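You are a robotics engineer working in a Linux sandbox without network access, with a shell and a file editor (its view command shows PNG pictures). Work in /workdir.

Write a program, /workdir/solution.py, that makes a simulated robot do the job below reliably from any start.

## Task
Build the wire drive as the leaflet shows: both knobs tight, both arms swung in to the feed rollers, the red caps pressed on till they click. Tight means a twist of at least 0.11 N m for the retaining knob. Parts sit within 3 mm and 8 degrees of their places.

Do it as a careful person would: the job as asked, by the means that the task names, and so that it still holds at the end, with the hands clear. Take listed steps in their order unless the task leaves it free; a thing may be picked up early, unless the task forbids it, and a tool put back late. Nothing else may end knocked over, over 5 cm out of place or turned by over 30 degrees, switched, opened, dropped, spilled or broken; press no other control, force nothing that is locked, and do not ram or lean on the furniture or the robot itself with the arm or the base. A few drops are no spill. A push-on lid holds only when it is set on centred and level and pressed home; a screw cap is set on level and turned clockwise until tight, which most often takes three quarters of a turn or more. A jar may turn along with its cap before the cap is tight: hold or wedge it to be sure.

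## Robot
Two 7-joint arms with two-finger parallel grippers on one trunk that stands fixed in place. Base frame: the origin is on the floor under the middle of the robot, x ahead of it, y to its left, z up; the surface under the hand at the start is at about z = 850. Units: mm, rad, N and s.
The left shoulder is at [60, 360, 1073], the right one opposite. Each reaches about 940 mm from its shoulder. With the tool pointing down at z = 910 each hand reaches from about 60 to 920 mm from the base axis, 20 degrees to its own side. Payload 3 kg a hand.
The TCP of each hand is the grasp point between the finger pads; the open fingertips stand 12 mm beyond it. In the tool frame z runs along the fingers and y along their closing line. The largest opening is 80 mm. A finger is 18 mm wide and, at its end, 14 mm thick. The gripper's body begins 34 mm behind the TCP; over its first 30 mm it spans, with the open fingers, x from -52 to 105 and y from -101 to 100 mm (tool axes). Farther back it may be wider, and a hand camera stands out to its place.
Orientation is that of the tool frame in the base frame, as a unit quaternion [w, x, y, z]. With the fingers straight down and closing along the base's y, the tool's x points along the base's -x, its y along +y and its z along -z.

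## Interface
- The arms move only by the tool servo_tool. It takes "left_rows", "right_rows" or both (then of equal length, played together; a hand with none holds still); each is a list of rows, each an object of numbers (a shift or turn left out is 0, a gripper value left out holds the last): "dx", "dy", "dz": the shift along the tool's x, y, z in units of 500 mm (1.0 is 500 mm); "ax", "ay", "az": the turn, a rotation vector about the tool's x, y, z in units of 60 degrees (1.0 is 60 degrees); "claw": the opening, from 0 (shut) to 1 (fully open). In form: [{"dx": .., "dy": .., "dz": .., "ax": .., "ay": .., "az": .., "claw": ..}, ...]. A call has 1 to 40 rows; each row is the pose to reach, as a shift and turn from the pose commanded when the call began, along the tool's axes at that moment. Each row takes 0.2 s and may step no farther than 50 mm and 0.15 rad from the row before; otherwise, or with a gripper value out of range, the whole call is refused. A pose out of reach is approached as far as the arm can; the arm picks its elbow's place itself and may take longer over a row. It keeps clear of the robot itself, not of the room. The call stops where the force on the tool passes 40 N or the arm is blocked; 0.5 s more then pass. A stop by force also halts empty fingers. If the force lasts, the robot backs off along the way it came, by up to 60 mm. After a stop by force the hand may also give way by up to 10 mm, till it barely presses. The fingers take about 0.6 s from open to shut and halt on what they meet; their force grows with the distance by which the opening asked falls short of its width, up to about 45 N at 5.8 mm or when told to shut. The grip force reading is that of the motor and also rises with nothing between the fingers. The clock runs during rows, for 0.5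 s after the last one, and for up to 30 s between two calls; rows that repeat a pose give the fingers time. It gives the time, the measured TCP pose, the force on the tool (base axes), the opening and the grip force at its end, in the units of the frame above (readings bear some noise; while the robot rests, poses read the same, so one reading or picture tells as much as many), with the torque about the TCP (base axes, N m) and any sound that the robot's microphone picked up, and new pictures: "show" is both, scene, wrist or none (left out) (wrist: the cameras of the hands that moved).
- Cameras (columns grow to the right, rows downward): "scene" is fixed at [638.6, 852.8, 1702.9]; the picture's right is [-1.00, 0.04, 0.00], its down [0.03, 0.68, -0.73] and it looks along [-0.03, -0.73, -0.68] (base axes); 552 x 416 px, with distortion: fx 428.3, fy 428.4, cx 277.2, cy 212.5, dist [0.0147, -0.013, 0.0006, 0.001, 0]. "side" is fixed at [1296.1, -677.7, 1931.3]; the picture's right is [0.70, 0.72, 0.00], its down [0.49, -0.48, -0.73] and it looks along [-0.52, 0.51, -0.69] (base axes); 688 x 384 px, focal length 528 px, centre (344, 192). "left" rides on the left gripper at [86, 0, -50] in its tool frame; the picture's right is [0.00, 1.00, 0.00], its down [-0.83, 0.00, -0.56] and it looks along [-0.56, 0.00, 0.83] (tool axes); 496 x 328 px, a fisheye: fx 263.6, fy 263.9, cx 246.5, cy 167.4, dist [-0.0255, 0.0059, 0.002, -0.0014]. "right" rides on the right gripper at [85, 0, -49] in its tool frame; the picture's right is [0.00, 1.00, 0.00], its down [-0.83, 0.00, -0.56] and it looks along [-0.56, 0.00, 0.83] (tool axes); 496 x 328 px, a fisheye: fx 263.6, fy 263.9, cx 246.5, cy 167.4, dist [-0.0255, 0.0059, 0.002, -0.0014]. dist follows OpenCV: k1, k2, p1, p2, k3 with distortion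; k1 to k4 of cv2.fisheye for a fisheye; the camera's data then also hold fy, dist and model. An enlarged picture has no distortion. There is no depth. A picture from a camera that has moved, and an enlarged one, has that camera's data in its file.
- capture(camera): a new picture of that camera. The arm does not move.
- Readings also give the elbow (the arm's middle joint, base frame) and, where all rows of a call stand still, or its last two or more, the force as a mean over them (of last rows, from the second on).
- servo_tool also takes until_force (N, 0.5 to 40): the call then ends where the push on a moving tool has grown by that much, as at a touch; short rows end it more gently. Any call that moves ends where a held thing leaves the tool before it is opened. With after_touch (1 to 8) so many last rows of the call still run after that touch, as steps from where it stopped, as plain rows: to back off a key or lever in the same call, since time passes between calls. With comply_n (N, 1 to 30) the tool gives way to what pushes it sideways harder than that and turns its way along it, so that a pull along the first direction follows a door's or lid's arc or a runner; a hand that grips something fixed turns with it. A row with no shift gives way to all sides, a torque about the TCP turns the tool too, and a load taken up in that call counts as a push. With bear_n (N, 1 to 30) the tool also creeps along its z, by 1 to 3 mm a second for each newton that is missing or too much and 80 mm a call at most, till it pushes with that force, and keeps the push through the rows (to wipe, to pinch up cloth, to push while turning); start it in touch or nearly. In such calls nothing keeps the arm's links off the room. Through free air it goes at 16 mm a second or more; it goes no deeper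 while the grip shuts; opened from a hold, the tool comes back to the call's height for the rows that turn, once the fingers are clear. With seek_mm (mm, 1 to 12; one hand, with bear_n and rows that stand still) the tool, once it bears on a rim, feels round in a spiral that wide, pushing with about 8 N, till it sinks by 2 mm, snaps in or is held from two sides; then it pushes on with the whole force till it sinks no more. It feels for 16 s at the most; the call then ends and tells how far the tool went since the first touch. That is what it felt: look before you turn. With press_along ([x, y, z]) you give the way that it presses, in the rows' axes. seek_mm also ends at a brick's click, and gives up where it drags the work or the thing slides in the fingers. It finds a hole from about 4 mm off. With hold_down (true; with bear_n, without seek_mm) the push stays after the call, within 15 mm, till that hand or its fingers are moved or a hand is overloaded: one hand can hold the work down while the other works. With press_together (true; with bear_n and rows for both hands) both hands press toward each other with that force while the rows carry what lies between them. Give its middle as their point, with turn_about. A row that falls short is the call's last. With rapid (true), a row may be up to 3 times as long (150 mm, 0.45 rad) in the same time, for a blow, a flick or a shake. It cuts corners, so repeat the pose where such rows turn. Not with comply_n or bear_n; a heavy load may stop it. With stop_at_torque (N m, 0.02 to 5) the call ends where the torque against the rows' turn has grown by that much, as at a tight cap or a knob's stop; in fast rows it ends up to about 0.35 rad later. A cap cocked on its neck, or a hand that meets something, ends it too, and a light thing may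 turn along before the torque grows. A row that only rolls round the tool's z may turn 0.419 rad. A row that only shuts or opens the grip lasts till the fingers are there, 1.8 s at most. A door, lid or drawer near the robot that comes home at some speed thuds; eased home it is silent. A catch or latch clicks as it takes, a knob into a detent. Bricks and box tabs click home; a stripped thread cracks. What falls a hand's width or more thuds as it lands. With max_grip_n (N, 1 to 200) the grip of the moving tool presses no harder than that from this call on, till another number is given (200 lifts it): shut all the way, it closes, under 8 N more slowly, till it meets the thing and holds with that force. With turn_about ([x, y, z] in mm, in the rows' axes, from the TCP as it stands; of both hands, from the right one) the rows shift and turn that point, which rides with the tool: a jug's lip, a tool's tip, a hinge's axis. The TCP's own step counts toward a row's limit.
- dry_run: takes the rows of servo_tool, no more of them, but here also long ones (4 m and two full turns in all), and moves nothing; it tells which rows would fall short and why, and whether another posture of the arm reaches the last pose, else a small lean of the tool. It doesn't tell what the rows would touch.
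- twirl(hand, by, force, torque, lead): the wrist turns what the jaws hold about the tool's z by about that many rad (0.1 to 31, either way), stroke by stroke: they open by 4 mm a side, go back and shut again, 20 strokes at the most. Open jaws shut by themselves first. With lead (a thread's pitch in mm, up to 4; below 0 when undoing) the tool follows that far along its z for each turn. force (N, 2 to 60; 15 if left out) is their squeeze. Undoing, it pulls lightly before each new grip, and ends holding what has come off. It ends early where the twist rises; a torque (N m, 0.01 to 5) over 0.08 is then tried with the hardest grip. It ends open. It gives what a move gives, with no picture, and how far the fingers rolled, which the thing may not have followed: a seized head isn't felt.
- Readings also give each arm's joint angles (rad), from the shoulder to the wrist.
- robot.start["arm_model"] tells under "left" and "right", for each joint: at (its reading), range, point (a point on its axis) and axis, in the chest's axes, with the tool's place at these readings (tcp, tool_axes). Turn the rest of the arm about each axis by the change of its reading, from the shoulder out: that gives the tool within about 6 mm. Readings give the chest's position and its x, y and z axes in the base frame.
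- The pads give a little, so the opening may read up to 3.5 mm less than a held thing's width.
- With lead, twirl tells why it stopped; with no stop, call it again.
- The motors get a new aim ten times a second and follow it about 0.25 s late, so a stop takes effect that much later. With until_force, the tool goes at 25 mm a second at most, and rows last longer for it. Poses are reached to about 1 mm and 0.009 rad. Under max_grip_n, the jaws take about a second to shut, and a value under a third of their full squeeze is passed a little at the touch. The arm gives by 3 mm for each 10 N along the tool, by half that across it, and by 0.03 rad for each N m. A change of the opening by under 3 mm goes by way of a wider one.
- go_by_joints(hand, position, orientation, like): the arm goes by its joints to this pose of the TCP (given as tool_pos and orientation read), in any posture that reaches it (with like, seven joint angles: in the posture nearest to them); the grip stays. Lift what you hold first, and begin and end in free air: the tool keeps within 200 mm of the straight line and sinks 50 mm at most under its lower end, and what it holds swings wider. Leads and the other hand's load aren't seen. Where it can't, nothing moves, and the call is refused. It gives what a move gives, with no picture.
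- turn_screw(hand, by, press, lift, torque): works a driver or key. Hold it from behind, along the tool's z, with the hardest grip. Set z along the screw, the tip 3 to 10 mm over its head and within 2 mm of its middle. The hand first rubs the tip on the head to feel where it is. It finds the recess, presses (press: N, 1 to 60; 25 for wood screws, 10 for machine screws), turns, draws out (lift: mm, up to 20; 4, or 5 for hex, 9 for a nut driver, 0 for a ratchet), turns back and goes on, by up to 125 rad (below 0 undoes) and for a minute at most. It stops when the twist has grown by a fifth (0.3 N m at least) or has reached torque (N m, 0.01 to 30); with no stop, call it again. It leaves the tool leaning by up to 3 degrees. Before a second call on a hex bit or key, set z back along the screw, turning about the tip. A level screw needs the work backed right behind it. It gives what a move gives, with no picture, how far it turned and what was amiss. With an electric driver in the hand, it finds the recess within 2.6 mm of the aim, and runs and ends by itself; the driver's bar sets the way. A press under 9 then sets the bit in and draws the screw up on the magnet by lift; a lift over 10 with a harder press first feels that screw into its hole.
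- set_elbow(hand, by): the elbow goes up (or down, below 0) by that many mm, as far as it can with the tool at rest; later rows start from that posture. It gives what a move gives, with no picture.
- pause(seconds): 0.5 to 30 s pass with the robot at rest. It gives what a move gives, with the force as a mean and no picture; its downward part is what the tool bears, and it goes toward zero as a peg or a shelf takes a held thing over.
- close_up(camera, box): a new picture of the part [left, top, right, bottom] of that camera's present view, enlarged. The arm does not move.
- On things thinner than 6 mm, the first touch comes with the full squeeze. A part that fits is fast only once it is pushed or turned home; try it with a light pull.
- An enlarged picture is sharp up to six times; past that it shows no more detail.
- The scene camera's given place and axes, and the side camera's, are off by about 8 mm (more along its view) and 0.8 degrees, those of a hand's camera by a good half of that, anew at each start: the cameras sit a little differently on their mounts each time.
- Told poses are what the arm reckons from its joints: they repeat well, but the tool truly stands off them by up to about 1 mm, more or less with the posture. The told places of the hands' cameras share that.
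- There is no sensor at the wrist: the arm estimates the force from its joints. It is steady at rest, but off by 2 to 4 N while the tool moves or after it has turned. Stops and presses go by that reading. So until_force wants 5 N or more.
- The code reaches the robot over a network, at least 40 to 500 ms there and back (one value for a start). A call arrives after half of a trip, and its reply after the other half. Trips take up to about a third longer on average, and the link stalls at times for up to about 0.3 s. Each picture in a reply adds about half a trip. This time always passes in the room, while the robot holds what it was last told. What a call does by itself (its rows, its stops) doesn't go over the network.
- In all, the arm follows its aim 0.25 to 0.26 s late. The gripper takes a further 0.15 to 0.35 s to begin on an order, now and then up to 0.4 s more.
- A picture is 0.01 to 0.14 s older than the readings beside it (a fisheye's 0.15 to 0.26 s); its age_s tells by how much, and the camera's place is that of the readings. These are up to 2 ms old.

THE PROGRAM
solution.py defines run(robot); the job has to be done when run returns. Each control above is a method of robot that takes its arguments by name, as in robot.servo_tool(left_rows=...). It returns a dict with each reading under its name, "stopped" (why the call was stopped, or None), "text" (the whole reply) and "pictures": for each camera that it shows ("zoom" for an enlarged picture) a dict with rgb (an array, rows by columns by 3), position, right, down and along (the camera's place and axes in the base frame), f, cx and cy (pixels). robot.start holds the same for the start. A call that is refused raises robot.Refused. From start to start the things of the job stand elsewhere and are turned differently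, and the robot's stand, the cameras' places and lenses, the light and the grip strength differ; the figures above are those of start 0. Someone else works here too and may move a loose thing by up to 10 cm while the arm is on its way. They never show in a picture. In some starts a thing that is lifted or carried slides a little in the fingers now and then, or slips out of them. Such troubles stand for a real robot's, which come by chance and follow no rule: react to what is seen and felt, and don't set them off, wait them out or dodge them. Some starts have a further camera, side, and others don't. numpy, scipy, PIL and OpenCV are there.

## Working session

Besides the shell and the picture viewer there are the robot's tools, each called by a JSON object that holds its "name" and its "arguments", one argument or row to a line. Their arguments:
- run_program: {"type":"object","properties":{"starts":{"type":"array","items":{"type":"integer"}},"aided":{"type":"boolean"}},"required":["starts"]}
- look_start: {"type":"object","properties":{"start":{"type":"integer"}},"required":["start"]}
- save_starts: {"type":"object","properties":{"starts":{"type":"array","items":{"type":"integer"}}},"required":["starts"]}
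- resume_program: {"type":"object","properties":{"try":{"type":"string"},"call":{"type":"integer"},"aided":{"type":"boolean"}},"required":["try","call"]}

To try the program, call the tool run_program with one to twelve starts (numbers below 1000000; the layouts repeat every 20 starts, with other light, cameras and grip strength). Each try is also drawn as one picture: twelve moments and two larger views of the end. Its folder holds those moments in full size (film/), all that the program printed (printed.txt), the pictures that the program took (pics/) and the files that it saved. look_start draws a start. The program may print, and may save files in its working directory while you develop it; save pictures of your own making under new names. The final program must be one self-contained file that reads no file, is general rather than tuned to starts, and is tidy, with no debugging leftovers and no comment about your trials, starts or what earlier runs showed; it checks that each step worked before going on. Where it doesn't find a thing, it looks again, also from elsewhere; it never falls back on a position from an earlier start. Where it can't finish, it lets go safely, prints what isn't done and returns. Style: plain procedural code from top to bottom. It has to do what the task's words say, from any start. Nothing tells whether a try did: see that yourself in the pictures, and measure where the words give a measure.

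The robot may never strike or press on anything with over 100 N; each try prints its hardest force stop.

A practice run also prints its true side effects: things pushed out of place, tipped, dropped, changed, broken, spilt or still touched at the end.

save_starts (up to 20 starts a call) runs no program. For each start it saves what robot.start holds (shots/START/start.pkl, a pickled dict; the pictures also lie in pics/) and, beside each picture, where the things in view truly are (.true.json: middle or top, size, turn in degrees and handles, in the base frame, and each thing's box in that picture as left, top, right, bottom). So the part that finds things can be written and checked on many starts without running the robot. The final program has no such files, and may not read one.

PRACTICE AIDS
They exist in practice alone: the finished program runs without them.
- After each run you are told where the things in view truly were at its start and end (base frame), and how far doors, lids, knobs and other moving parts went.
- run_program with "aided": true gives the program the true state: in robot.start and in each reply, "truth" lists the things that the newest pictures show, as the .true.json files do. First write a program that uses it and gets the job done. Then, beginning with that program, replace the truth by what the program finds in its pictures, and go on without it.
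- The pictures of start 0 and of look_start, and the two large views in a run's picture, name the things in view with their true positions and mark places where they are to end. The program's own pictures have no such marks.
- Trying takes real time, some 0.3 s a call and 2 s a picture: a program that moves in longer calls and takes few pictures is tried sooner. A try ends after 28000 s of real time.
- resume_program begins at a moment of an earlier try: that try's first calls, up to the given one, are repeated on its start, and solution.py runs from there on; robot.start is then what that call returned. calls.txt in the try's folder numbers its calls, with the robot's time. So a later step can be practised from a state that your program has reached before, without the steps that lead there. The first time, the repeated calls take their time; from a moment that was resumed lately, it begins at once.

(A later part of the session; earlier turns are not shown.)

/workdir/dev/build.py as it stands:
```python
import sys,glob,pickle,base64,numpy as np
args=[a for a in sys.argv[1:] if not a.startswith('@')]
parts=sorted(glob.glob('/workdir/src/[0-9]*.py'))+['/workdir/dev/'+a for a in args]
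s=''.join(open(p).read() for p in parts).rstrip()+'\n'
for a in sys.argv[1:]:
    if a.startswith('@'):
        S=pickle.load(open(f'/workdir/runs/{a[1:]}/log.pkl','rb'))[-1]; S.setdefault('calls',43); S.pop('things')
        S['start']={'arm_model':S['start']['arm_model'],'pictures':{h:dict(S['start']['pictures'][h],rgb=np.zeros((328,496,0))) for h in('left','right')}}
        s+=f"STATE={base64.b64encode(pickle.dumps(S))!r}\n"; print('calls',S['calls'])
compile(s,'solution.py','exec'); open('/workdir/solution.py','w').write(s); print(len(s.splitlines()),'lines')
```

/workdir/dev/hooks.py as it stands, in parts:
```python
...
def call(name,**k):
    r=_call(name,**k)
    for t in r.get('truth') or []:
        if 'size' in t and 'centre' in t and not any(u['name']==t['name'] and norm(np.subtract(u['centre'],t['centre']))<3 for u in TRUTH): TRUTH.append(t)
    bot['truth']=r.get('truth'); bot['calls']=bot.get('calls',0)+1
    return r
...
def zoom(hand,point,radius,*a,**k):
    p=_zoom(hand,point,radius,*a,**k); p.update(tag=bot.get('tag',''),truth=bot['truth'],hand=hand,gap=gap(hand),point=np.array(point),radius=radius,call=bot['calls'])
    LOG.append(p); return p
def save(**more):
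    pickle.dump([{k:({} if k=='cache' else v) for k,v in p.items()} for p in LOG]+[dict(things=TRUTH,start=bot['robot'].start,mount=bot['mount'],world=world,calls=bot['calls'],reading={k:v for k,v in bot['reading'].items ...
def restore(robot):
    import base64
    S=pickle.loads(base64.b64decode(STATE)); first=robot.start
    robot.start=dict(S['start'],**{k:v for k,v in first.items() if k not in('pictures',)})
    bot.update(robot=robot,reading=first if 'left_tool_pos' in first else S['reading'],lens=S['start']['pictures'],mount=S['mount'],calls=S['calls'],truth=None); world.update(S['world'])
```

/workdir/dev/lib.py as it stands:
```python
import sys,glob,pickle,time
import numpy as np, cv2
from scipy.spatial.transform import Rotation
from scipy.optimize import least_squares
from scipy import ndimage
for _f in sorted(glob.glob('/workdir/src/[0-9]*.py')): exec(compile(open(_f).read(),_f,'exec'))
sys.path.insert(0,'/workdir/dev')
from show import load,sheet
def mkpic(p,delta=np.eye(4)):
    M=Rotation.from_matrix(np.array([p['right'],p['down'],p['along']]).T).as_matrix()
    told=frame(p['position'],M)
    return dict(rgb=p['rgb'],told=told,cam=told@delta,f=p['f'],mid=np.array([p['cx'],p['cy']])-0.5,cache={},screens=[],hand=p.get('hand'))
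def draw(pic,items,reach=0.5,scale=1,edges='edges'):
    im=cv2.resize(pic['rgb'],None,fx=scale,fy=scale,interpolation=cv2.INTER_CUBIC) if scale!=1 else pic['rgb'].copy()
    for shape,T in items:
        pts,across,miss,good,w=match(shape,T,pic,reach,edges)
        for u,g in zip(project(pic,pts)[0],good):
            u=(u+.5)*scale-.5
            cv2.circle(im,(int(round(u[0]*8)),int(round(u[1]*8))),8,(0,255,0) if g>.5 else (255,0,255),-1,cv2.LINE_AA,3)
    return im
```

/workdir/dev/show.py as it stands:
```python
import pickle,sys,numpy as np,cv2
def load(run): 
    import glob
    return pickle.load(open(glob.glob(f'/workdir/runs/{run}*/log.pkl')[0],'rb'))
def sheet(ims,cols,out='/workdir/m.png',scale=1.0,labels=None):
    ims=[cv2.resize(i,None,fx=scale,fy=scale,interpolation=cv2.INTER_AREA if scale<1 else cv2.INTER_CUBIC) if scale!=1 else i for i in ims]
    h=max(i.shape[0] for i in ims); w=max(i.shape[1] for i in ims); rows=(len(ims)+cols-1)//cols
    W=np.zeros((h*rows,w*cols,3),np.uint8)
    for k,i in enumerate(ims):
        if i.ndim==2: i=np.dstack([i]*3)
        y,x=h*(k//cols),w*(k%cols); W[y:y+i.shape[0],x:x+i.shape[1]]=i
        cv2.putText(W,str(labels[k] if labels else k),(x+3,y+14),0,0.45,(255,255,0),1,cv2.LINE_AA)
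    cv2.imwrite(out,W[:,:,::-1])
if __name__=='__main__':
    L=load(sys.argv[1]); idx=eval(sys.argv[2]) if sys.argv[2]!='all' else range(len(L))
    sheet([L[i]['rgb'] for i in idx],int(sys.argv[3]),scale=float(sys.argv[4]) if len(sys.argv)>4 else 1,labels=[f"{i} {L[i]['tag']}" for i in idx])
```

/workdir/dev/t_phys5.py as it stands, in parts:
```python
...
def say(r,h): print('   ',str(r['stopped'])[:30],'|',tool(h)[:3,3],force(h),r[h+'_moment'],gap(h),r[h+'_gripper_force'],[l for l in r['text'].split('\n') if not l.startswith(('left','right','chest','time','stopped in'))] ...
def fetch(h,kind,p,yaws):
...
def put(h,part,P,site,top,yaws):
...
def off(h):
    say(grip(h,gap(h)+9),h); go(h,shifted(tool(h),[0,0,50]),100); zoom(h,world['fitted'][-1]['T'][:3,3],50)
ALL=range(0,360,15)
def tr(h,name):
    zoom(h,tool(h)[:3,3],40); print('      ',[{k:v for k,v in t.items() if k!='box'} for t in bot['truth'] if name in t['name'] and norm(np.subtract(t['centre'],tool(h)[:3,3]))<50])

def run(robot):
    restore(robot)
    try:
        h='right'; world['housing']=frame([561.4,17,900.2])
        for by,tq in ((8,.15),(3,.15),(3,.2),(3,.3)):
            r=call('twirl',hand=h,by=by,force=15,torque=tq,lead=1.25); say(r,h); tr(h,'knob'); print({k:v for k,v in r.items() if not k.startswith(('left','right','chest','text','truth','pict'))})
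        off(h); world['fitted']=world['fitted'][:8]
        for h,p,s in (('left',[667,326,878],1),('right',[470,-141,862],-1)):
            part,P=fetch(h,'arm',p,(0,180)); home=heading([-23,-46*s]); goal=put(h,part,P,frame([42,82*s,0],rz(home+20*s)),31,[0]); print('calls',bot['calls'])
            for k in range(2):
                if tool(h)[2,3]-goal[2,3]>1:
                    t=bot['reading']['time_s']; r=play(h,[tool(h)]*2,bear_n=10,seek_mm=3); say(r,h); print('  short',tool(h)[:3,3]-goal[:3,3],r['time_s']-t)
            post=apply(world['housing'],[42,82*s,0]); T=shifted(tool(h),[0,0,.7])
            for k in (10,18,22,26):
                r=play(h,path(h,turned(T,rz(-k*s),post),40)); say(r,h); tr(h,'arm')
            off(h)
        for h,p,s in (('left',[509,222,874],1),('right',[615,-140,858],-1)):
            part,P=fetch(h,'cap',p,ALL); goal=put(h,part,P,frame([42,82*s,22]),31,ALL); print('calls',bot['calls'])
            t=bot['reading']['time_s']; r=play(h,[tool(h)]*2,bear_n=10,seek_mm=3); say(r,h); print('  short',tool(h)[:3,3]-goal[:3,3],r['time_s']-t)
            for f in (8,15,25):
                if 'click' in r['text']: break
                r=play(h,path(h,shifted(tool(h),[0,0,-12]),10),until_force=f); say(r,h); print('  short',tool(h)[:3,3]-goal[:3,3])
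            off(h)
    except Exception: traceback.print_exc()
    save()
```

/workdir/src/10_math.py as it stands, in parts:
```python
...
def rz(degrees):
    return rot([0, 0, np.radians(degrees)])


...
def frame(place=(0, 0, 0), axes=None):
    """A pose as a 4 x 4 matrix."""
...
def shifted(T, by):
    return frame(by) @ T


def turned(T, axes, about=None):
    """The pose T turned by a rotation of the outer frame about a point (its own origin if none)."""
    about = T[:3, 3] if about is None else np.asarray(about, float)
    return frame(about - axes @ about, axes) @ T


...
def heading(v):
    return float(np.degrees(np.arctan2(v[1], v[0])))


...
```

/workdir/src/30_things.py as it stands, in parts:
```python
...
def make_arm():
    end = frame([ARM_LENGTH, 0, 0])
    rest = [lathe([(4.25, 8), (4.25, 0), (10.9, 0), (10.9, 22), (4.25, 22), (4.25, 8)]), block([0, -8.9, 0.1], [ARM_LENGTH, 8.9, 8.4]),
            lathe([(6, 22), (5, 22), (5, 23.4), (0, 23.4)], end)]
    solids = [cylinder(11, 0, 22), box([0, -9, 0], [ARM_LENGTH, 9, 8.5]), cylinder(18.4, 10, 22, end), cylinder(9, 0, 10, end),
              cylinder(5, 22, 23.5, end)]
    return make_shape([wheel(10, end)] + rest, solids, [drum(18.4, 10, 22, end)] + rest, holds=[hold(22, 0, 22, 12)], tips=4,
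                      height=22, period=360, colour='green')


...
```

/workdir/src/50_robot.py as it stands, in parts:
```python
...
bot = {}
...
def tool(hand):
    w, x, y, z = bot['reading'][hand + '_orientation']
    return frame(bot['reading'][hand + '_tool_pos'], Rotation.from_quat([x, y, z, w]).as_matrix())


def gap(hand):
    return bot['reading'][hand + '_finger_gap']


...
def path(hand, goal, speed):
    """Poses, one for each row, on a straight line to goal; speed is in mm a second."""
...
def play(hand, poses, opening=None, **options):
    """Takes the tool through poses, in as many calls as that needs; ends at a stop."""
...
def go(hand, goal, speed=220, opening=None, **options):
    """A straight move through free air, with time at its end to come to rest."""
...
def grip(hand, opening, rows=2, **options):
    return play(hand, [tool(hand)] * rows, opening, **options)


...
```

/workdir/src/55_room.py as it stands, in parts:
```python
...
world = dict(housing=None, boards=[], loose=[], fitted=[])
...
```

```bash
cd /workdir && cat runs/012_start0/printed.txt | cut -c1-330; tail -5 runs/012_start0/calls.txt; grep -n twirl runs/012_start0/calls.txt | head; ls start0/pics runs/012_start0
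```

```text
    the twist at the wrist rose to | [542.  -18.5 946.7] [-0.5 -3.2 -3.6] [0.15, 0.17, 0.07] 41.9 0.1 ['fingers rolled: 1.518', 'strokes: 3', 'stopped: the twist at the wrist rose to the torque asked for']
       [{'name': 'retaining knob', 'centre': [542.0, -19.0, 931.0], 'size': [28.0, 28.0, 18.0], 'yaw': -98.0, 'tilt': 0, 'foot_top_z': [922.0, 940.0]}]
{'stopped': 'the twist at the wrist rose to the torque asked for', 'time_s': 696.5, 'fingers rolled': 1.518, 'strokes': 3}
    the twist at the wrist rose to | [542.1 -18.9 946.7] [-1.2 -3.7 -3.3] [0.06, 0.13, -0.07] 41.9 0.0 ['fingers rolled: 0.035', 'strokes: 2', 'stopped: the twist at the wrist rose to the torque asked for']
       [{'name': 'retaining knob', 'centre': [542.0, -19.0, 931.0], 'size': [28.0, 28.0, 18.0], 'yaw': -98.0, 'tilt': 0, 'foot_top_z': [922.0, 940.0]}]
{'stopped': 'the twist at the wrist rose to the torque asked for', 'time_s': 710.5, 'fingers rolled': 0.035, 'strokes': 2}
    the twist at the wrist rose to | [542.1 -18.9 946.7] [-0.8 -2.6 -4.5] [0.14, 0.22, -0.17] 41.9 0.0 ['fingers rolled: 0.035', 'strokes: 2', 'stopped: the twist at the wrist rose to the torque asked for']
       [{'name': 'retaining knob', 'centre': [542.0, -19.0, 931.0], 'size': [28.0, 28.0, 18.0], 'yaw': -100.0, 'tilt': 0, 'foot_top_z': [922.0, 940.0]}]
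{'stopped': 'the twist at the wrist rose to the torque asked for', 'time_s': 724.9, 'fingers rolled': 0.035, 'strokes': 2}
    None | [542.3 -19.9 946.6] [-0.9 -1.1 -1.9] [-0.02, 0.19, -0.04] 41.9 0.1 ['fingers rolled: 3.002', 'strokes: 3']
       [{'name': 'retaining knob', 'centre': [542.0, -19.0, 931.0], 'size': [28.0, 28.0, 18.0], 'yaw': -100.0, 'tilt': 0, 'foot_top_z': [922.0, 940.0]}]
{'stopped': None, 'time_s': 745.0, 'fingers rolled': 3.002, 'strokes': 3}
    None | [542.3 -19.9 946.6] [-0.6 -0.9 -1.9] [-0.01, 0.23, -0.04] 50.9 0.1 []
arm truth [660.87 354.86 866.  ] fit [661.39 355.01 866.83] 0.04661778305964465 (0.4438585993758553, 1130.277341288527)
  gap 21.8 held [-0.38  0.23 -0.69] rv [0.23 0.13 0.11] 0.5625638928478314
  again [0.09 0.06 0.28] rv [0.07 0.54 0.01] 0.48224405348659233
  site moved [0.44 0.46 0.01] (0.5939352607310171, 595.75233213511)
    stopped in row 4 (left hand):  | [603.9  99.9 947.9] [0.7 2.  1.5] [-0.23, 0.09, 0.03] 21.8 45.5 []
  short [ 0.27  0.52 31.27]
calls 426
    stopped in row 2 (left hand):  | [603.4  98.  918.2] [ 0.4  0.3 -1.5] [-0.21, 0.19, 0.08] 21.8 44.9 ['the left tool went since the first touch: [-0.4, -1.7, -29.8]']
  short [-0.23 -1.38  1.57] 5.0
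    stopped in row 2 (left hand):  | [601.3  99.5 917.3] [0.2 3.9 1. ] [-0.37, 0.25, -0.04] 21.8 45.2 ['the left tool went since the first touch: [-2.2, 1.5, -0.5]']
  short [-2.33  0.12  0.67] 11.200000000000045
    None | [601.3  99.5 918.2] [ 2.3 -0.3 -0.4] [-0.02, 0.29, 0.48] 21.4 45.2 []
       [{'name': 'pressure arm', 'centre': [595.0, 72.0, 913.0], 'size': [81.0, 37.0, 24.0], 'yaw': -103.0, 'tilt': 2, 'foot_top_z': [901.0, 926.0]}]
    None | [600.5  97.8 919.6] [ 0.2 -3.3  4.3] [0.39, 0.79, 1.02] 21.4 44.5 []
       [{'name': 'pressure arm', 'centre': [594.0, 72.0, 914.0], 'size': [81.0, 37.0, 24.0], 'yaw': -103.0, 'tilt': 2, 'foot_top_z': [902.0, 927.0]}]
    None | [600.4  97.8 920.6] [-2.2 -9.6  9.3] [0.64, 1.22, 1.32] 21.4 45.5 []
       [{'name': 'pressure arm', 'centre': [593.0, 72.0, 915.0], 'size': [81.0, 37.0, 24.0], 'yaw': -107.0, 'tilt': 2, 'foot_top_z': [903.0, 928.0]}]
    None | [600.6  98.5 919.6] [ -6.3 -10.6  11.7] [0.2, 0.67, 0.13] 21.4 45.5 []
       [{'name': 'pressure arm', 'centre': [590.0, 74.0, 914.0], 'size': [81.0, 37.0, 24.0], 'yaw': -114.0, 'tilt': 0, 'foot_top_z': [901.0, 926.0]}]
    None | [601.6  98.2 921. ] [2.7 2.9 1.4] [-0.3, 0.1, 0.01] 30.1 0.0 []
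Traceback (most recent call last):
  File "solution.py", line 926, in run
    off(h)
    ~~~^^^
  File "solution.py", line 904, in off
    say(grip(h,gap(h)+9),h); go(h,shifted(tool(h),[0,0,50]),100); zoom(h,world['fitted'][-1]['T'][:3,3],50)
                             ~~^^^^^^^^^^^^^^^^^^^^^^^^^^^^^^^^^
  File "solution.py", line 602, in go
    raise Trouble(f'the {hand} hand did not get there: {reply["stopped"] or "it fell short"}')
<run_path>.Trouble: the left hand did not get there: it fell short
321 808.6 s close_up
322 810.1 s servo_tool
323 810.3 s close_up
324 813.1 s servo_tool
325 815.0 s servo_tool
262:262 468.6 s twirl
264:264 493.6 s twirl
266:266 510.5 s twirl
268:268 534.3 s twirl
270:270 563.9 s twirl
272:272 597.0 s twirl
274:274 637.9 s twirl
276:276 670.5 s twirl
278:278 696.5 s twirl
280:280 710.5 s twirl
runs/012_start0:
calls.txt
film
film.png
log.pkl
pics
printed.txt
solution.py

start0/pics:
000_left.json
000_left.png
000_right.json
000_right.png
000_scene.json
000_scene.png
000_side.json
000_side.png
```

```bash
cd /workdir && sed -i "s/holds=\[hold(22, 0, 22, 12)\], tips=4,/holds=[hold(22, 0, 22, 12)], tips=10,/" src/30_things.py && python - <<'E'
s=open('dev/t_phys5.py').read()
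i=s.index('def run(robot):')
s=s[:i]+'''def run(robot):
    restore(robot)
    try:
        h='right'; world['housing']=frame([561.4,17,900.2])
        r=call('twirl',hand=h,by=8,force=25,torque=.18,lead=1.25); say(r,h)
        off(h); world['fitted']=world['fitted'][:8]
        for h,p,s in (('left',[667,326,878],1),('right',[470,-141,862],-1)):
            part,P=fetch(h,'arm',p,(90,270,75,105,255,285)); home=heading([-23,-46*s]); goal=put(h,part,P,frame([42,82*s,0],rz(home+12*s)),31,[0]); print('calls',bot['calls'])
            if tool(h)[2,3]-goal[2,3]>20:
                t=bot['reading']['time_s']; r=play(h,[tool(h)]*2,bear_n=10,seek_mm=3); say(r,h); print('  short',tool(h)[:3,3]-goal[:3,3],r['time_s']-t)
            r=play(h,path(h,frame([*tool(h)[:2,3],goal[2,3]-3],tool(h)[:3,:3]),18),until_force=12); say(r,h); print('  short',tool(h)[:3,3]-goal[:3,3])
            T=shifted(tool(h),[0,0,.7]); post=(T@P)[:3,3]
            for k in (6,12,14):
                r=play(h,path(h,turned(T,rz(-k*s),post),40)); say(r,h); tr(h,'arm')
            say(grip(h,gap(h)+6),h); go(h,shifted(tool(h),[0,0,50]),100); zoom(h,world['fitted'][-1]['T'][:3,3],80)
        for h,p,s in (('left',[509,222,874],1),('right',[615,-140,858],-1)):
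            part,P=fetch(h,'cap',p,ALL); goal=put(h,part,P,frame([42,82*s,22]),31,ALL); print('calls',bot['calls'])
            if tool(h)[2,3]-goal[2,3]>7.5:
                t=bot['reading']['time_s']; r=play(h,[tool(h)]*2,bear_n=10,seek_mm=3); say(r,h); print('  short',tool(h)[:3,3]-goal[:3,3],r['time_s']-t)
            for f in (8,15,25,35):
                if 'click' in r['text']: break
                r=play(h,path(h,shifted(tool(h),[0,0,-12]),10),until_force=f); say(r,h); print('  short',tool(h)[:3,3]-goal[:3,3])
            print(r['text']); print([k for k in r]); tr(h,'cap')
            off(h)
    except Exception: traceback.print_exc()
    save()
'''
open('dev/t_phys6.py','w').write(s)
E
python dev/build.py hooks.py t_phys6.py @011_start0; grep -n "^27[5-9]" runs/011_start0/calls.txt
```

```text
calls 390
1027 lines
275:275 638.0 s close_up
276:276 670.5 s twirl
277:277 670.7 s close_up
```

{"name": "resume_program", "arguments": {
  "try": "011_start0",
  "call": 277,
  "aided": true
}}

```text
start 0: the program ran to its end; ended at 781 s after 54 calls; force stops 0; side effects: drive arm1 is still touched; picture: runs/014_start0/film.png
truly, at the start (base frame, mm): middle wire guide middle [648.0, -311.0, 881.0], turned 83.0 degrees; inlet wire guide middle [422.0, 250.0, 865.0], turned 157.0 degrees; drive pinion middle [433.0, 137.0, 860.0], turned 95.0 degrees; gear wheel middle [477.0, 354.0, 871.0], turned 130.0 degrees; feed roller middle [435.0, 61.0, 856.0], turned 95.0 degrees; pressure arm middle [667.0, 326.0, 878.0], turned -78.0 degrees; gear wheel middle [576.0, 380.0, 871.0], turned 1.0 degrees; feed roller middle [526.0, -231.0, 872.0], turned 90.0 degrees; pressure arm middle [431.0, -98.0, 862.0], turned 49.0 degrees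; retaining knob middle [607.0, -180.0, 859.0], turned 76.0 degrees; pivot cap middle [509.0, 222.0, 874.0], turned 52.0 degrees; retaining knob middle [625.0, -259.0, 875.0], turned -58.0 degrees; pivot cap middle [615.0, -140.0, 858.0], turned 93.0 degrees; roller board middle [575.0, -295.0, 858.0], turned -90.0 degrees; gear board middle [575.0, 315.0, 858.0], turned -90.0 degrees; wire drive housing middle [575.0, 10.0, 890.0], turned -90.0 degrees
truly, at the end (base frame, mm): middle wire guide middle [561.0, 17.0, 915.0], turned 89.0 degrees; inlet wire guide middle [561.0, 96.0, 915.0], turned -91.0 degrees; drive pinion middle [525.0, 17.0, 910.0], turned -73.0 degrees; gear wheel middle [542.0, 53.0, 905.0], turned -119.0 degrees; feed roller middle [542.0, 53.0, 916.0], turned 28.0 degrees; pressure arm middle [589.0, 73.0, 912.0], turned -118.0 degrees; gear wheel middle [542.0, -19.0, 905.0], turned -63.0 degrees; feed roller middle [542.0, -19.0, 916.0], turned -28.0 degrees; pressure arm middle [470.0, -141.0, 862.0], turned 28.0 degrees; retaining knob middle [607.0, -180.0, 859.0], turned 76.0 degrees; pivot cap middle [509.0, 222.0, 874.0], turned 52.0 degrees; retaining knob middle [542.0, -19.0, 931.0], turned -95.0 degrees; pivot cap middle [615.0, -140.0, 858.0], turned 93.0 degrees; roller board middle [575.0, -295.0, 858.0], turned -90.0 degrees; wire drive housing middle [574.0, 10.0, 890.0], turned -90.0 degrees; emergency stop knob middle [340.0, 634.0, 932.0], slid to 0.0 (shut 0.0, open 7.0)
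truly, parts that move: emergency stop knob slides from 0 (shut) to 7 (open) mm: 0 at the start, 0 to 0 on the way, 0 at the end
    the twist at the wrist rose to | [542.2 -19.3 946.7] [-0.3 -2.1 -3.9] [0.0, 0.14, -0.02] 41.3 0.1 ['fingers rolled: 1.518', 'strokes: 3', 'stopped: the twist at the wrist rose to the torque asked for']
    None | [542.2 -19.3 946.7] [ 0.1 -1.8 -4.1] [-0.04, 0.2, -0.01] 50.6 0.0 []
arm truth [660.87 354.86 866.  ] fit [661.45 354.66 866.55] 0.0475568172206865 (0.45287768915094384, 1126.3531984796864)
  gap 21.4 held [-0.25  0.12 -0.4 ] rv [-0.19 -0.13 -0.06] 0.6683791336562115
  again [-0.06 -0.15  0.06] rv [-0.13  0.06  0.07] 0.5998471769541625
  site moved [-0.3   0.46  0.  ] (0.7161298469283239, 389.6797499642926)
    stopped in row 11 (left hand): | [603.6  99.  929.5] [ 2.4  3.2 -1.9] [-0.34, 0.23, -0.04] 21.4 45.3 []
  short [ 0.67 -0.17  6.96]
calls 418
    None | [603.5  98.9 923.2] [ 1.6 -0.1  3.2] [0.19, 0.1, 0.06] 21.4 45.1 []
  short [ 0.57 -0.27  0.66]
    None | [603.5  99.  923.2] [ 2.5 -0.6  3.4] [0.15, -0.02, 0.02] 21.4 45.5 []
       [{'name': 'pressure arm', 'centre': [593.0, 71.0, 912.0], 'size': [81.0, 37.0, 24.0], 'yaw': -109.0, 'tilt': 0, 'foot_top_z': [900.0, 924.0]}]
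    None | [603.4  98.8 923.2] [ 3.5 -1.   3.2] [0.13, -0.03, 0.12] 21.4 44.8 []
       [{'name': 'pressure arm', 'centre': [590.0, 73.0, 912.0], 'size': [81.0, 37.0, 24.0], 'yaw': -116.0, 'tilt': 0, 'foot_top_z': [900.0, 924.0]}]
    None | [603.5  98.8 923.2] [ 2.1 -1.6  2.1] [0.16, -0.3, -0.04] 21.4 44.8 []
       [{'name': 'pressure arm', 'centre': [589.0, 73.0, 912.0], 'size': [81.0, 37.0, 24.0], 'yaw': -118.0, 'tilt': 0, 'foot_top_z': [900.0, 924.0]}]
    None | [602.6  98.9 922.2] [ 0.5 -1.1  1.4] [0.24, -0.01, 0.01] 27.5 0.0 []
arm truth [ 444.2 -155.3  850. ] fit [ 444.16 -155.31  850.54] 0.08371521395932328 (0.5306295573533842, 1106.6805210645405)
Traceback (most recent call last):
  File "solution.py", line 1008, in run
    part,P=fetch(h,'arm',p,(90,270,75,105,255,285)); home=heading([-23,-46*s]); goal=put(h,part,P,frame([42,82*s,0],rz(home+12*s)),31,[0]); print('calls',bot['calls'])
           ~~~~~^^^^^^^^^^^^^^^^^^^^^^^^^^^^^^^^^^^
  File "solution.py", line 975, in fetch
    pick(h,part,G,w); P,r=measure_held(h,part,inv(G)); print('  gap',gap(h),'held',show(G@P),r)
    ~~~~^^^^^^^^^^^^
  File "solution.py", line 925, in pick
    raise Trouble(f'the {part["kind"]} is not in the fingers')
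<run_path>.Trouble: the arm is not in the fingers
```

```bash
cd /workdir && tail -14 runs/014_start0/calls.txt; python - <<'E'
exec(open('dev/lib.py').read())
L=load('014_start0'); print(len(L)); print({k:v for k,v in L[-1]['reading'].items() if k.startswith('right') or k=='stopped'})
print([ (t['name'],t['centre'],t['yaw'],t['tilt']) for t in L[-2]['truth'] if 'size' in t])
sheet([p['rgb'] for p in L[-5:-1]],4)
E
```

```text
318 758.8 s servo_tool
319 759.9 s servo_tool
320 760.1 s close_up
321 761.3 s servo_tool
322 761.5 s close_up
323 765.3 s servo_tool
324 765.4 s close_up
325 767.5 s servo_tool
326 772.6 s servo_tool
327 774.8 s servo_tool
328 776.5 s servo_tool
329 778.1 s servo_tool
330 779.4 s servo_tool
331 780.9 s servo_tool
15
{'stopped': None, 'right_tool_pos': [444.2, -154.7, 884.3], 'right_orientation': [-0.002, 0.922, -0.388, 0.001], 'right_contact_force': [0.1, 2.6, -0.4], 'right_mean force': [0.02, 1.81, 0.3], 'right_moment': [-0.08, -0.04, -0.08], 'right_finger_gap': 0.0, 'right_gripper_force': 33.9, 'right_joint angles': [0.241, 0.021, 0.248, 2.616, -0.009, 0.501, -1.848], 'right_elbow': [138.8, -320.0, 1386.9], "right joints allow a turn about the tool's z of": [3.84, -1.745]}
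[('middle wire guide', [561.0, 17.0, 915.0], 89.0, 0), ('inlet wire guide', [561.0, 96.0, 915.0], -91.0, 0), ('drive pinion', [525.0, 17.0, 910.0], -73.0, 0), ('gear wheel', [542.0, 53.0, 905.0], -119.0, 0), ('feed roller', [542.0, 53.0, 916.0], 28.0, 0), ('pressure arm', [589.0, 73.0, 912.0], -118.0, 0), ('gear wheel', [542.0, -19.0, 905.0], -63.0, 0), ('feed roller', [542.0, -19.0, 916.0], -28.0, 0), ('pressure arm', [470.0, -141.0, 862.0], 29.0, 0), ('retaining knob', [607.0, -180.0, 859.0], 76.0, 0), ('pivot cap', [509.0, 222.0, 874.0], 52.0, 0), ('retaining knob', [542.0, -19.0, 931.0], -95.0, 0), ('pivot cap', [615.0, -140.0, 858.0], 93.0, 0), ('roller board', [575.0, -295.0, 858.0], -90.0, 0), ('wire drive housing', [574.0, 10.0, 890.0], -90.0, 0)]
```

View /workdir/m.png

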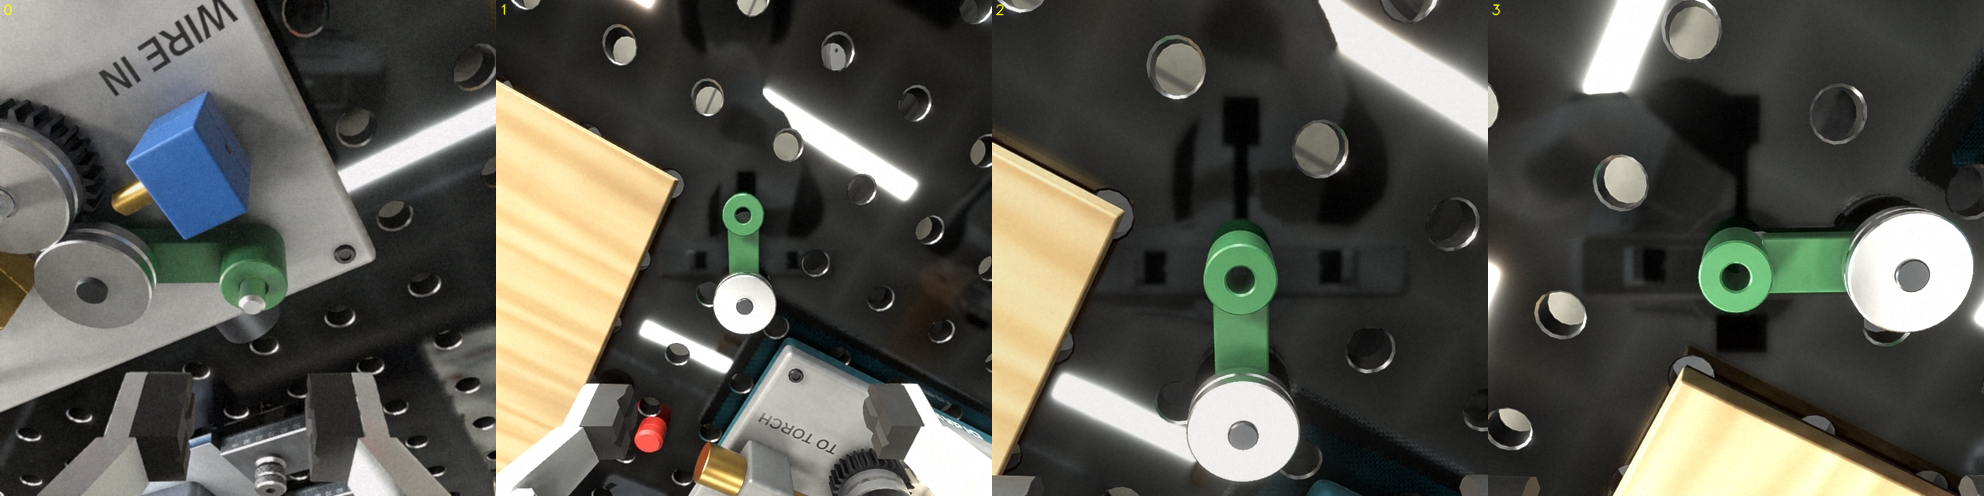

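```bash
cd /workdir && python - <<'E'
s=open('dev/t_phys6.py').read()
i=s.index('def run(robot):')
s=s[:i]+'''def run(robot):
    restore(robot)
    try:
        h='right'; grip(h,36); go(h,shifted(tool(h),[0,0,90]),100)
        for h,p,s in (('left',[509,222,874],1),('right',[615,-140,858],-1)):
            part,P=fetch(h,'cap',p,ALL); goal=put(h,part,P,frame([42,82*s,22]),31,ALL); print('calls',bot['calls'])
            r={'text':''}
            if tool(h)[2,3]-goal[2,3]>7.5:
                t=bot['reading']['time_s']; r=play(h,[tool(h)]*2,bear_n=10,seek_mm=3); say(r,h); print('  short',tool(h)[:3,3]-goal[:3,3],r['time_s']-t)
            for f in (8,15,25,35):
                if 'click' in r['text']: break
                r=play(h,path(h,shifted(tool(h),[0,0,-12]),10),until_force=f); say(r,h); print('  short',tool(h)[:3,3]-goal[:3,3])
            print(r['text']); print([k for k in r]); tr(h,'cap')
            off(h)
    except Exception: traceback.print_exc()
    save()
'''
s=s.replace("say(r,h); print('  short',tool(h)[:3,3]-goal[:3,3])\n    world","say(r,h); print('  short',tool(h)[:3,3]-goal[:3,3],r['text'][-100:])\n    world")
open('dev/t_phys7.py','w').write(s)
E
python dev/build.py hooks.py t_phys7.py @014_start0
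```

```text
calls 444
1017 lines
```

{"name": "resume_program", "arguments": {
  "try": "014_start0",
  "call": 331,
  "aided": true
}}

```text
start 0: the program ran to its end; ended at 906 s after 71 calls; force stops 0; side effects: none; picture: runs/015_start0/film.png
truly, at the start (base frame, mm): middle wire guide middle [648.0, -311.0, 881.0], turned 83.0 degrees; inlet wire guide middle [422.0, 250.0, 865.0], turned 157.0 degrees; drive pinion middle [433.0, 137.0, 860.0], turned 95.0 degrees; gear wheel middle [477.0, 354.0, 871.0], turned 130.0 degrees; feed roller middle [435.0, 61.0, 856.0], turned 95.0 degrees; pressure arm middle [667.0, 326.0, 878.0], turned -78.0 degrees; gear wheel middle [576.0, 380.0, 871.0], turned 1.0 degrees; feed roller middle [526.0, -231.0, 872.0], turned 90.0 degrees; pressure arm middle [431.0, -98.0, 862.0], turned 49.0 degrees; retaining knob middle [607.0, -180.0, 859.0], turned 76.0 degrees; pivot cap middle [509.0, 222.0, 874.0], turned 52.0 degrees; retaining knob middle [625.0, -259.0, 875.0], turned -58.0 degrees; pivot cap middle [615.0, -140.0, 858.0], turned 93.0 degrees; roller board middle [575.0, -295.0, 858.0], turned -90.0 degrees; gear board middle [575.0, 315.0, 858.0], turned -90.0 degrees; wire drive housing middle [575.0, 10.0, 890.0], turned -90.0 degrees
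truly, at the end (base frame, mm): middle wire guide middle [561.0, 17.0, 915.0], turned 89.0 degrees; inlet wire guide middle [561.0, 96.0, 915.0], turned -91.0 degrees; drive pinion middle [525.0, 17.0, 910.0], turned -73.0 degrees; gear wheel middle [542.0, 53.0, 905.0], turned -119.0 degrees; feed roller middle [542.0, 53.0, 916.0], turned 28.0 degrees; pressure arm middle [589.0, 73.0, 912.0], turned -118.0 degrees; gear wheel middle [542.0, -19.0, 905.0], turned -63.0 degrees; feed roller middle [542.0, -19.0, 916.0], turned -28.0 degrees; pressure arm middle [469.0, -141.0, 862.0], turned 29.0 degrees; retaining knob middle [607.0, -180.0, 859.0], turned 76.0 degrees; pivot cap middle [603.0, 99.0, 931.0], turned -41.0 degrees; retaining knob middle [542.0, -19.0, 931.0], turned -95.0 degrees; pivot cap middle [603.0, -65.0, 931.0], turned -27.0 degrees; wire drive housing middle [574.0, 10.0, 890.0], turned -90.0 degrees; knurled fixture pin middle [800.0, 0.0, 859.0], turned -19.0 degrees; flat fixture stop middle [800.0, 28.0, 856.0], turned -90.0 degrees
truly, parts that move: emergency stop knob slides from 0 (shut) to 7 (open) mm: 0 at the start, 0 to 0 on the way, 0 at the end
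67.898405434387)
  gap 18.9 held [ 2.1   0.3  -1.37] rv [ 0.51 -0.41 -0.32] 0.7850796428777739
  again [ 0.09 -0.01 -0.09] rv [-0.06 -0.05  0.67] 0.7928244531337678
  site moved [-0.09 -0.84 -0.01] (0.6025493992453194, 554.0360907575787)
    stopped in row 7 (right hand): | [602.7 -64.6 939.9] [ 0.7 -2.   1. ] [0.26, 0.07, -0.3] 18.9 45.1 []
  short [ 1.   -0.25  1.24] by as much as was asked; the commanded pose now lies on the row's line, as far along as the tool got
calls 506
    stopped in row 4 (right hand): | [602.7 -64.8 938.7] [ 1.9 -0.1 -2.1] [0.01, -0.09, -0.01] 18.9 44.8 ['heard: snap']
  short [ 1.   -0.45  0.04]
    stopped in row 6 (right hand): | [602.7 -64.8 938.6] [ 0.7 -0.5  0.5] [-0.08, -0.03, 0.08] 18.9 44.3 []
  short [ 1.   -0.45 -0.06]
    stopped in row 8 (right hand): | [602.7 -64.8 938.6] [0.4 0.4 0.7] [-0.11, -0.09, -0.07] 18.9 45.1 []
  short [ 1.   -0.45 -0.06]
    None | [602.7 -64.8 938.5] [-5.1 -4.3 22.9] [-0.02, 0.09, 0.06] 18.9 44.9 []
  short [ 1.   -0.45 -0.16]
time_s: 899.8
left_tool_pos: [398.5, 389.6, 1200.5]
left_orientation: [0.0, -0.001, 1.0, 0.001]
left_contact_force: [-1.6, -0.5, -1.2]
left_moment: [-0.04, -0.02, 0.14]
left_finger_gap: 27.8
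left_gripper_force: 0.1
left_joint angles: [0.07, -0.698, -0.113, 2.375, -0.075, 1.461, -0.007]
left_elbow: [-78.9, 379.1, 1368.1]
right_tool_pos: [602.7, -64.8, 938.5]
right_orientation: [-0.002, 0.133, 0.991, -0.002]
right_contact_force: [-5.1, -4.3, 22.9]
right_moment: [-0.02, 0.09, 0.06]
right_finger_gap: 18.9
right_gripper_force: 44.9
right_joint angles: [0.077, 0.403, 0.454, 1.927, -0.229, 0.869, 0.913]
right_elbow: [249.3, -309.0, 1335.0]
right joints allow a turn about the tool's z of: [1.222, -5.061]
chest position: [-0.5, -0.2, 1073.0]
chest axes: [[1.0, 0.0, 0.0006], [0.0, 1.0, 0.0001], [-0.0006, -0.0001, 1.0]]
['stopped', 'text', 'time_s', 'left_tool_pos', 'left_orientation', 'left_contact_force', 'left_moment', 'left_finger_gap', 'left_gripper_force', 'left_joint angles', 'left_elbow', 'right_tool_pos', 'right_orientation', 'right_contact_force', 'right_moment', 'right_finger_gap', 'right_gripper_force', 'right_joint angles', 'right_elbow', "right joints allow a turn about the tool's z of", 'chest position', 'chest axes', 'truth', 'pictures']
       [{'name': 'pivot cap', 'centre': [603.0, -65.0, 931.0], 'size': [20.0, 20.0, 16.0], 'yaw': -27.0, 'tilt': 0, 'foot_top_z': [923.0, 939.0]}]
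    None | [602.6 -64.9 938.5] [ 0.3  0.1 -1.1] [0.11, 0.11, 0.05] 27.8 0.0 []
```

```bash
cd /workdir && cut -c1-260 runs/015_start0/printed.txt | grep -v "^left_\|^right_\|^chest\|^time_s" | head -40; grep -n "heard" -r runs/015_start0/calls.txt | head
```

```text
cap truth [509. 222. 866.] fit [509.61 222.13 866.25] 0.014282981336870343 (0.505334362246224, 267.9225403837977)
  gap 18.9 held [1.28 0.25 0.26] rv [ 1.29 -0.42 -1.06] 0.7654512958135883
  again [-0.15  0.04  0.06] rv [0.19 0.01 2.45] 0.7448709611698525
  site moved [0.55 0.13 0.  ] (0.5660618364843728, 551.1463841992993)
    stopped in row 6 (left hand):  | [603.6  99.4 938.4] [-0.8 -2.   0.6] [-0.13, -0.14, 0.09] 18.9 45.0 []
  short [ 0.58 -0.99  1.51] by as much as was asked; the commanded pose now lies on the row's line, as far along as the tool got
calls 471
    stopped in row 5 (left hand):  | [603.7  98.9 937.3] [ 0.3 -3.5 -0.5] [0.08, -0.13, -0.08] 18.9 45.5 ['heard: snap']
  short [ 0.68 -1.49  0.41]
    stopped in row 7 (left hand):  | [603.7  98.9 937.3] [ 0.6 -2.9 -1.4] [-0.19, -0.02, -0.02] 18.9 45.0 []
  short [ 0.68 -1.49  0.41]
    stopped in row 8 (left hand):  | [603.7  98.9 937.3] [ 2.2 -3.5  1.6] [-0.14, -0.02, -0.06] 18.9 45.0 []
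  short [ 0.68 -1.49  0.41]
    None | [603.7  98.9 937.3] [-7.8 -1.  22.6] [0.01, 0.11, -0.05] 18.9 45.0 []
  short [ 0.68 -1.49  0.41]
left joints allow a turn about the tool's z of: [3.84, -2.618]
['stopped', 'text', 'time_s', 'left_tool_pos', 'left_orientation', 'left_contact_force', 'left_moment', 'left_finger_gap', 'left_gripper_force', 'left_joint angles', 'left_elbow', 'right_tool_pos', 'right_orientation', 'right_contact_force', 'right_moment', 'r
       [{'name': 'pivot cap', 'centre': [603.0, 99.0, 931.0], 'size': [20.0, 20.0, 16.0], 'yaw': -41.0, 'tilt': 0, 'foot_top_z': [923.0, 939.0]}]
    None | [603.7  98.9 937.3] [-1.   0.4  0.2] [0.01, -0.07, -0.1] 27.8 0.0 []
cap truth [ 615. -140.  850.] fit [ 615.15 -140.58  850.63] 0.008622255750068539 (0.6063330399625865, 267.898405434387)
  gap 18.9 held [ 2.1   0.3  -1.37] rv [ 0.51 -0.41 -0.32] 0.7850796428777739
  again [ 0.09 -0.01 -0.09] rv [-0.06 -0.05  0.67] 0.7928244531337678
  site moved [-0.09 -0.84 -0.01] (0.6025493992453194, 554.0360907575787)
    stopped in row 7 (right hand): | [602.7 -64.6 939.9] [ 0.7 -2.   1. ] [0.26, 0.07, -0.3] 18.9 45.1 []
  short [ 1.   -0.25  1.24] by as much as was asked; the commanded pose now lies on the row's line, as far along as the tool got
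calls 506
    stopped in row 4 (right hand): | [602.7 -64.8 938.7] [ 1.9 -0.1 -2.1] [0.01, -0.09, -0.01] 18.9 44.8 ['heard: snap']
  short [ 1.   -0.45  0.04]
    stopped in row 6 (right hand): | [602.7 -64.8 938.6] [ 0.7 -0.5  0.5] [-0.08, -0.03, 0.08] 18.9 44.3 []
  short [ 1.   -0.45 -0.06]
    stopped in row 8 (right hand): | [602.7 -64.8 938.6] [0.4 0.4 0.7] [-0.11, -0.09, -0.07] 18.9 45.1 []
  short [ 1.   -0.45 -0.06]
    None | [602.7 -64.8 938.5] [-5.1 -4.3 22.9] [-0.02, 0.09, 0.06] 18.9 44.9 []
  short [ 1.   -0.45 -0.16]
right joints allow a turn about the tool's z of: [1.222, -5.061]
['stopped', 'text', 'time_s', 'left_tool_pos', 'left_orientation', 'left_contact_force', 'left_moment', 'left_finger_gap', 'left_gripper_force', 'left_joint angles', 'left_elbow', 'right_tool_pos', 'right_orientation', 'right_contact_force', 'right_moment', 'r
       [{'name': 'pivot cap', 'centre': [603.0, -65.0, 931.0], 'size': [20.0, 20.0, 16.0], 'yaw': -27.0, 'tilt': 0, 'foot_top_z': [923.0, 939.0]}]
    None | [602.6 -64.9 938.5] [ 0.3  0.1 -1.1] [0.11, 0.11, 0.05] 27.8 0.0 []
```

```bash
cd /workdir
cat dev/show.py; python - <<'E'
exec(open('dev/lib.py').read())
L=load('013_start48')
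A=[p for p in L if p['tag']=='A']
print([(p['tag'],p.get('hand')) for p in L])
sheet([p['rgb'] for p in A],4)
E
```

```text
import pickle,sys,numpy as np,cv2
def load(run): 
    import glob
    return pickle.load(open(glob.glob(f'/workdir/runs/{run}*/log.pkl')[0],'rb'))
def sheet(ims,cols,out='/workdir/m.png',scale=1.0,labels=None):
    ims=[cv2.resize(i,None,fx=scale,fy=scale,interpolation=cv2.INTER_AREA if scale<1 else cv2.INTER_CUBIC) if scale!=1 else i for i in ims]
    h=max(i.shape[0] for i in ims); w=max(i.shape[1] for i in ims); rows=(len(ims)+cols-1)//cols
    W=np.zeros((h*rows,w*cols,3),np.uint8)
    for k,i in enumerate(ims):
        if i.ndim==2: i=np.dstack([i]*3)
        y,x=h*(k//cols),w*(k%cols); W[y:y+i.shape[0],x:x+i.shape[1]]=i
        cv2.putText(W,str(labels[k] if labels else k),(x+3,y+14),0,0.45,(255,255,0),1,cv2.LINE_AA)
    cv2.imwrite(out,W[:,:,::-1])
if __name__=='__main__':
    L=load(sys.argv[1]); idx=eval(sys.argv[2]) if sys.argv[2]!='all' else range(len(L))
    sheet([L[i]['rgb'] for i in idx],int(sys.argv[3]),scale=float(sys.argv[4]) if len(sys.argv)>4 else 1,labels=[f"{i} {L[i]['tag']}" for i in idx])
[('first', 'left'), ('H', 'left'), ('H', 'left'), ('H', 'left'), ('H', 'left'), ('H', 'left'), ('H', 'left'), ('H', 'right'), ('H', 'right'), ('H', 'right'), ('H', 'right'), ('H', 'right'), ('H', 'right'), ('wide', 'right'), ('A', 'right'), ('A', 'right'), ('A', 'right'), ('A', 'right'), ('A', 'right'), ('A', 'right'), ('B', 'right'), ('B', 'right'), ('B', 'right'), ('B', 'right'), ('B', 'right'), ('wide', 'left'), ('A', 'left'), ('A', 'left'), ('A', 'left'), ('A', 'left'), ('A', 'left'), ('A', 'left'), ('B', 'left'), ('B', 'left'), ('B', 'left'), ('B', 'left'), ('B', 'left'), ('end', None)]
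```

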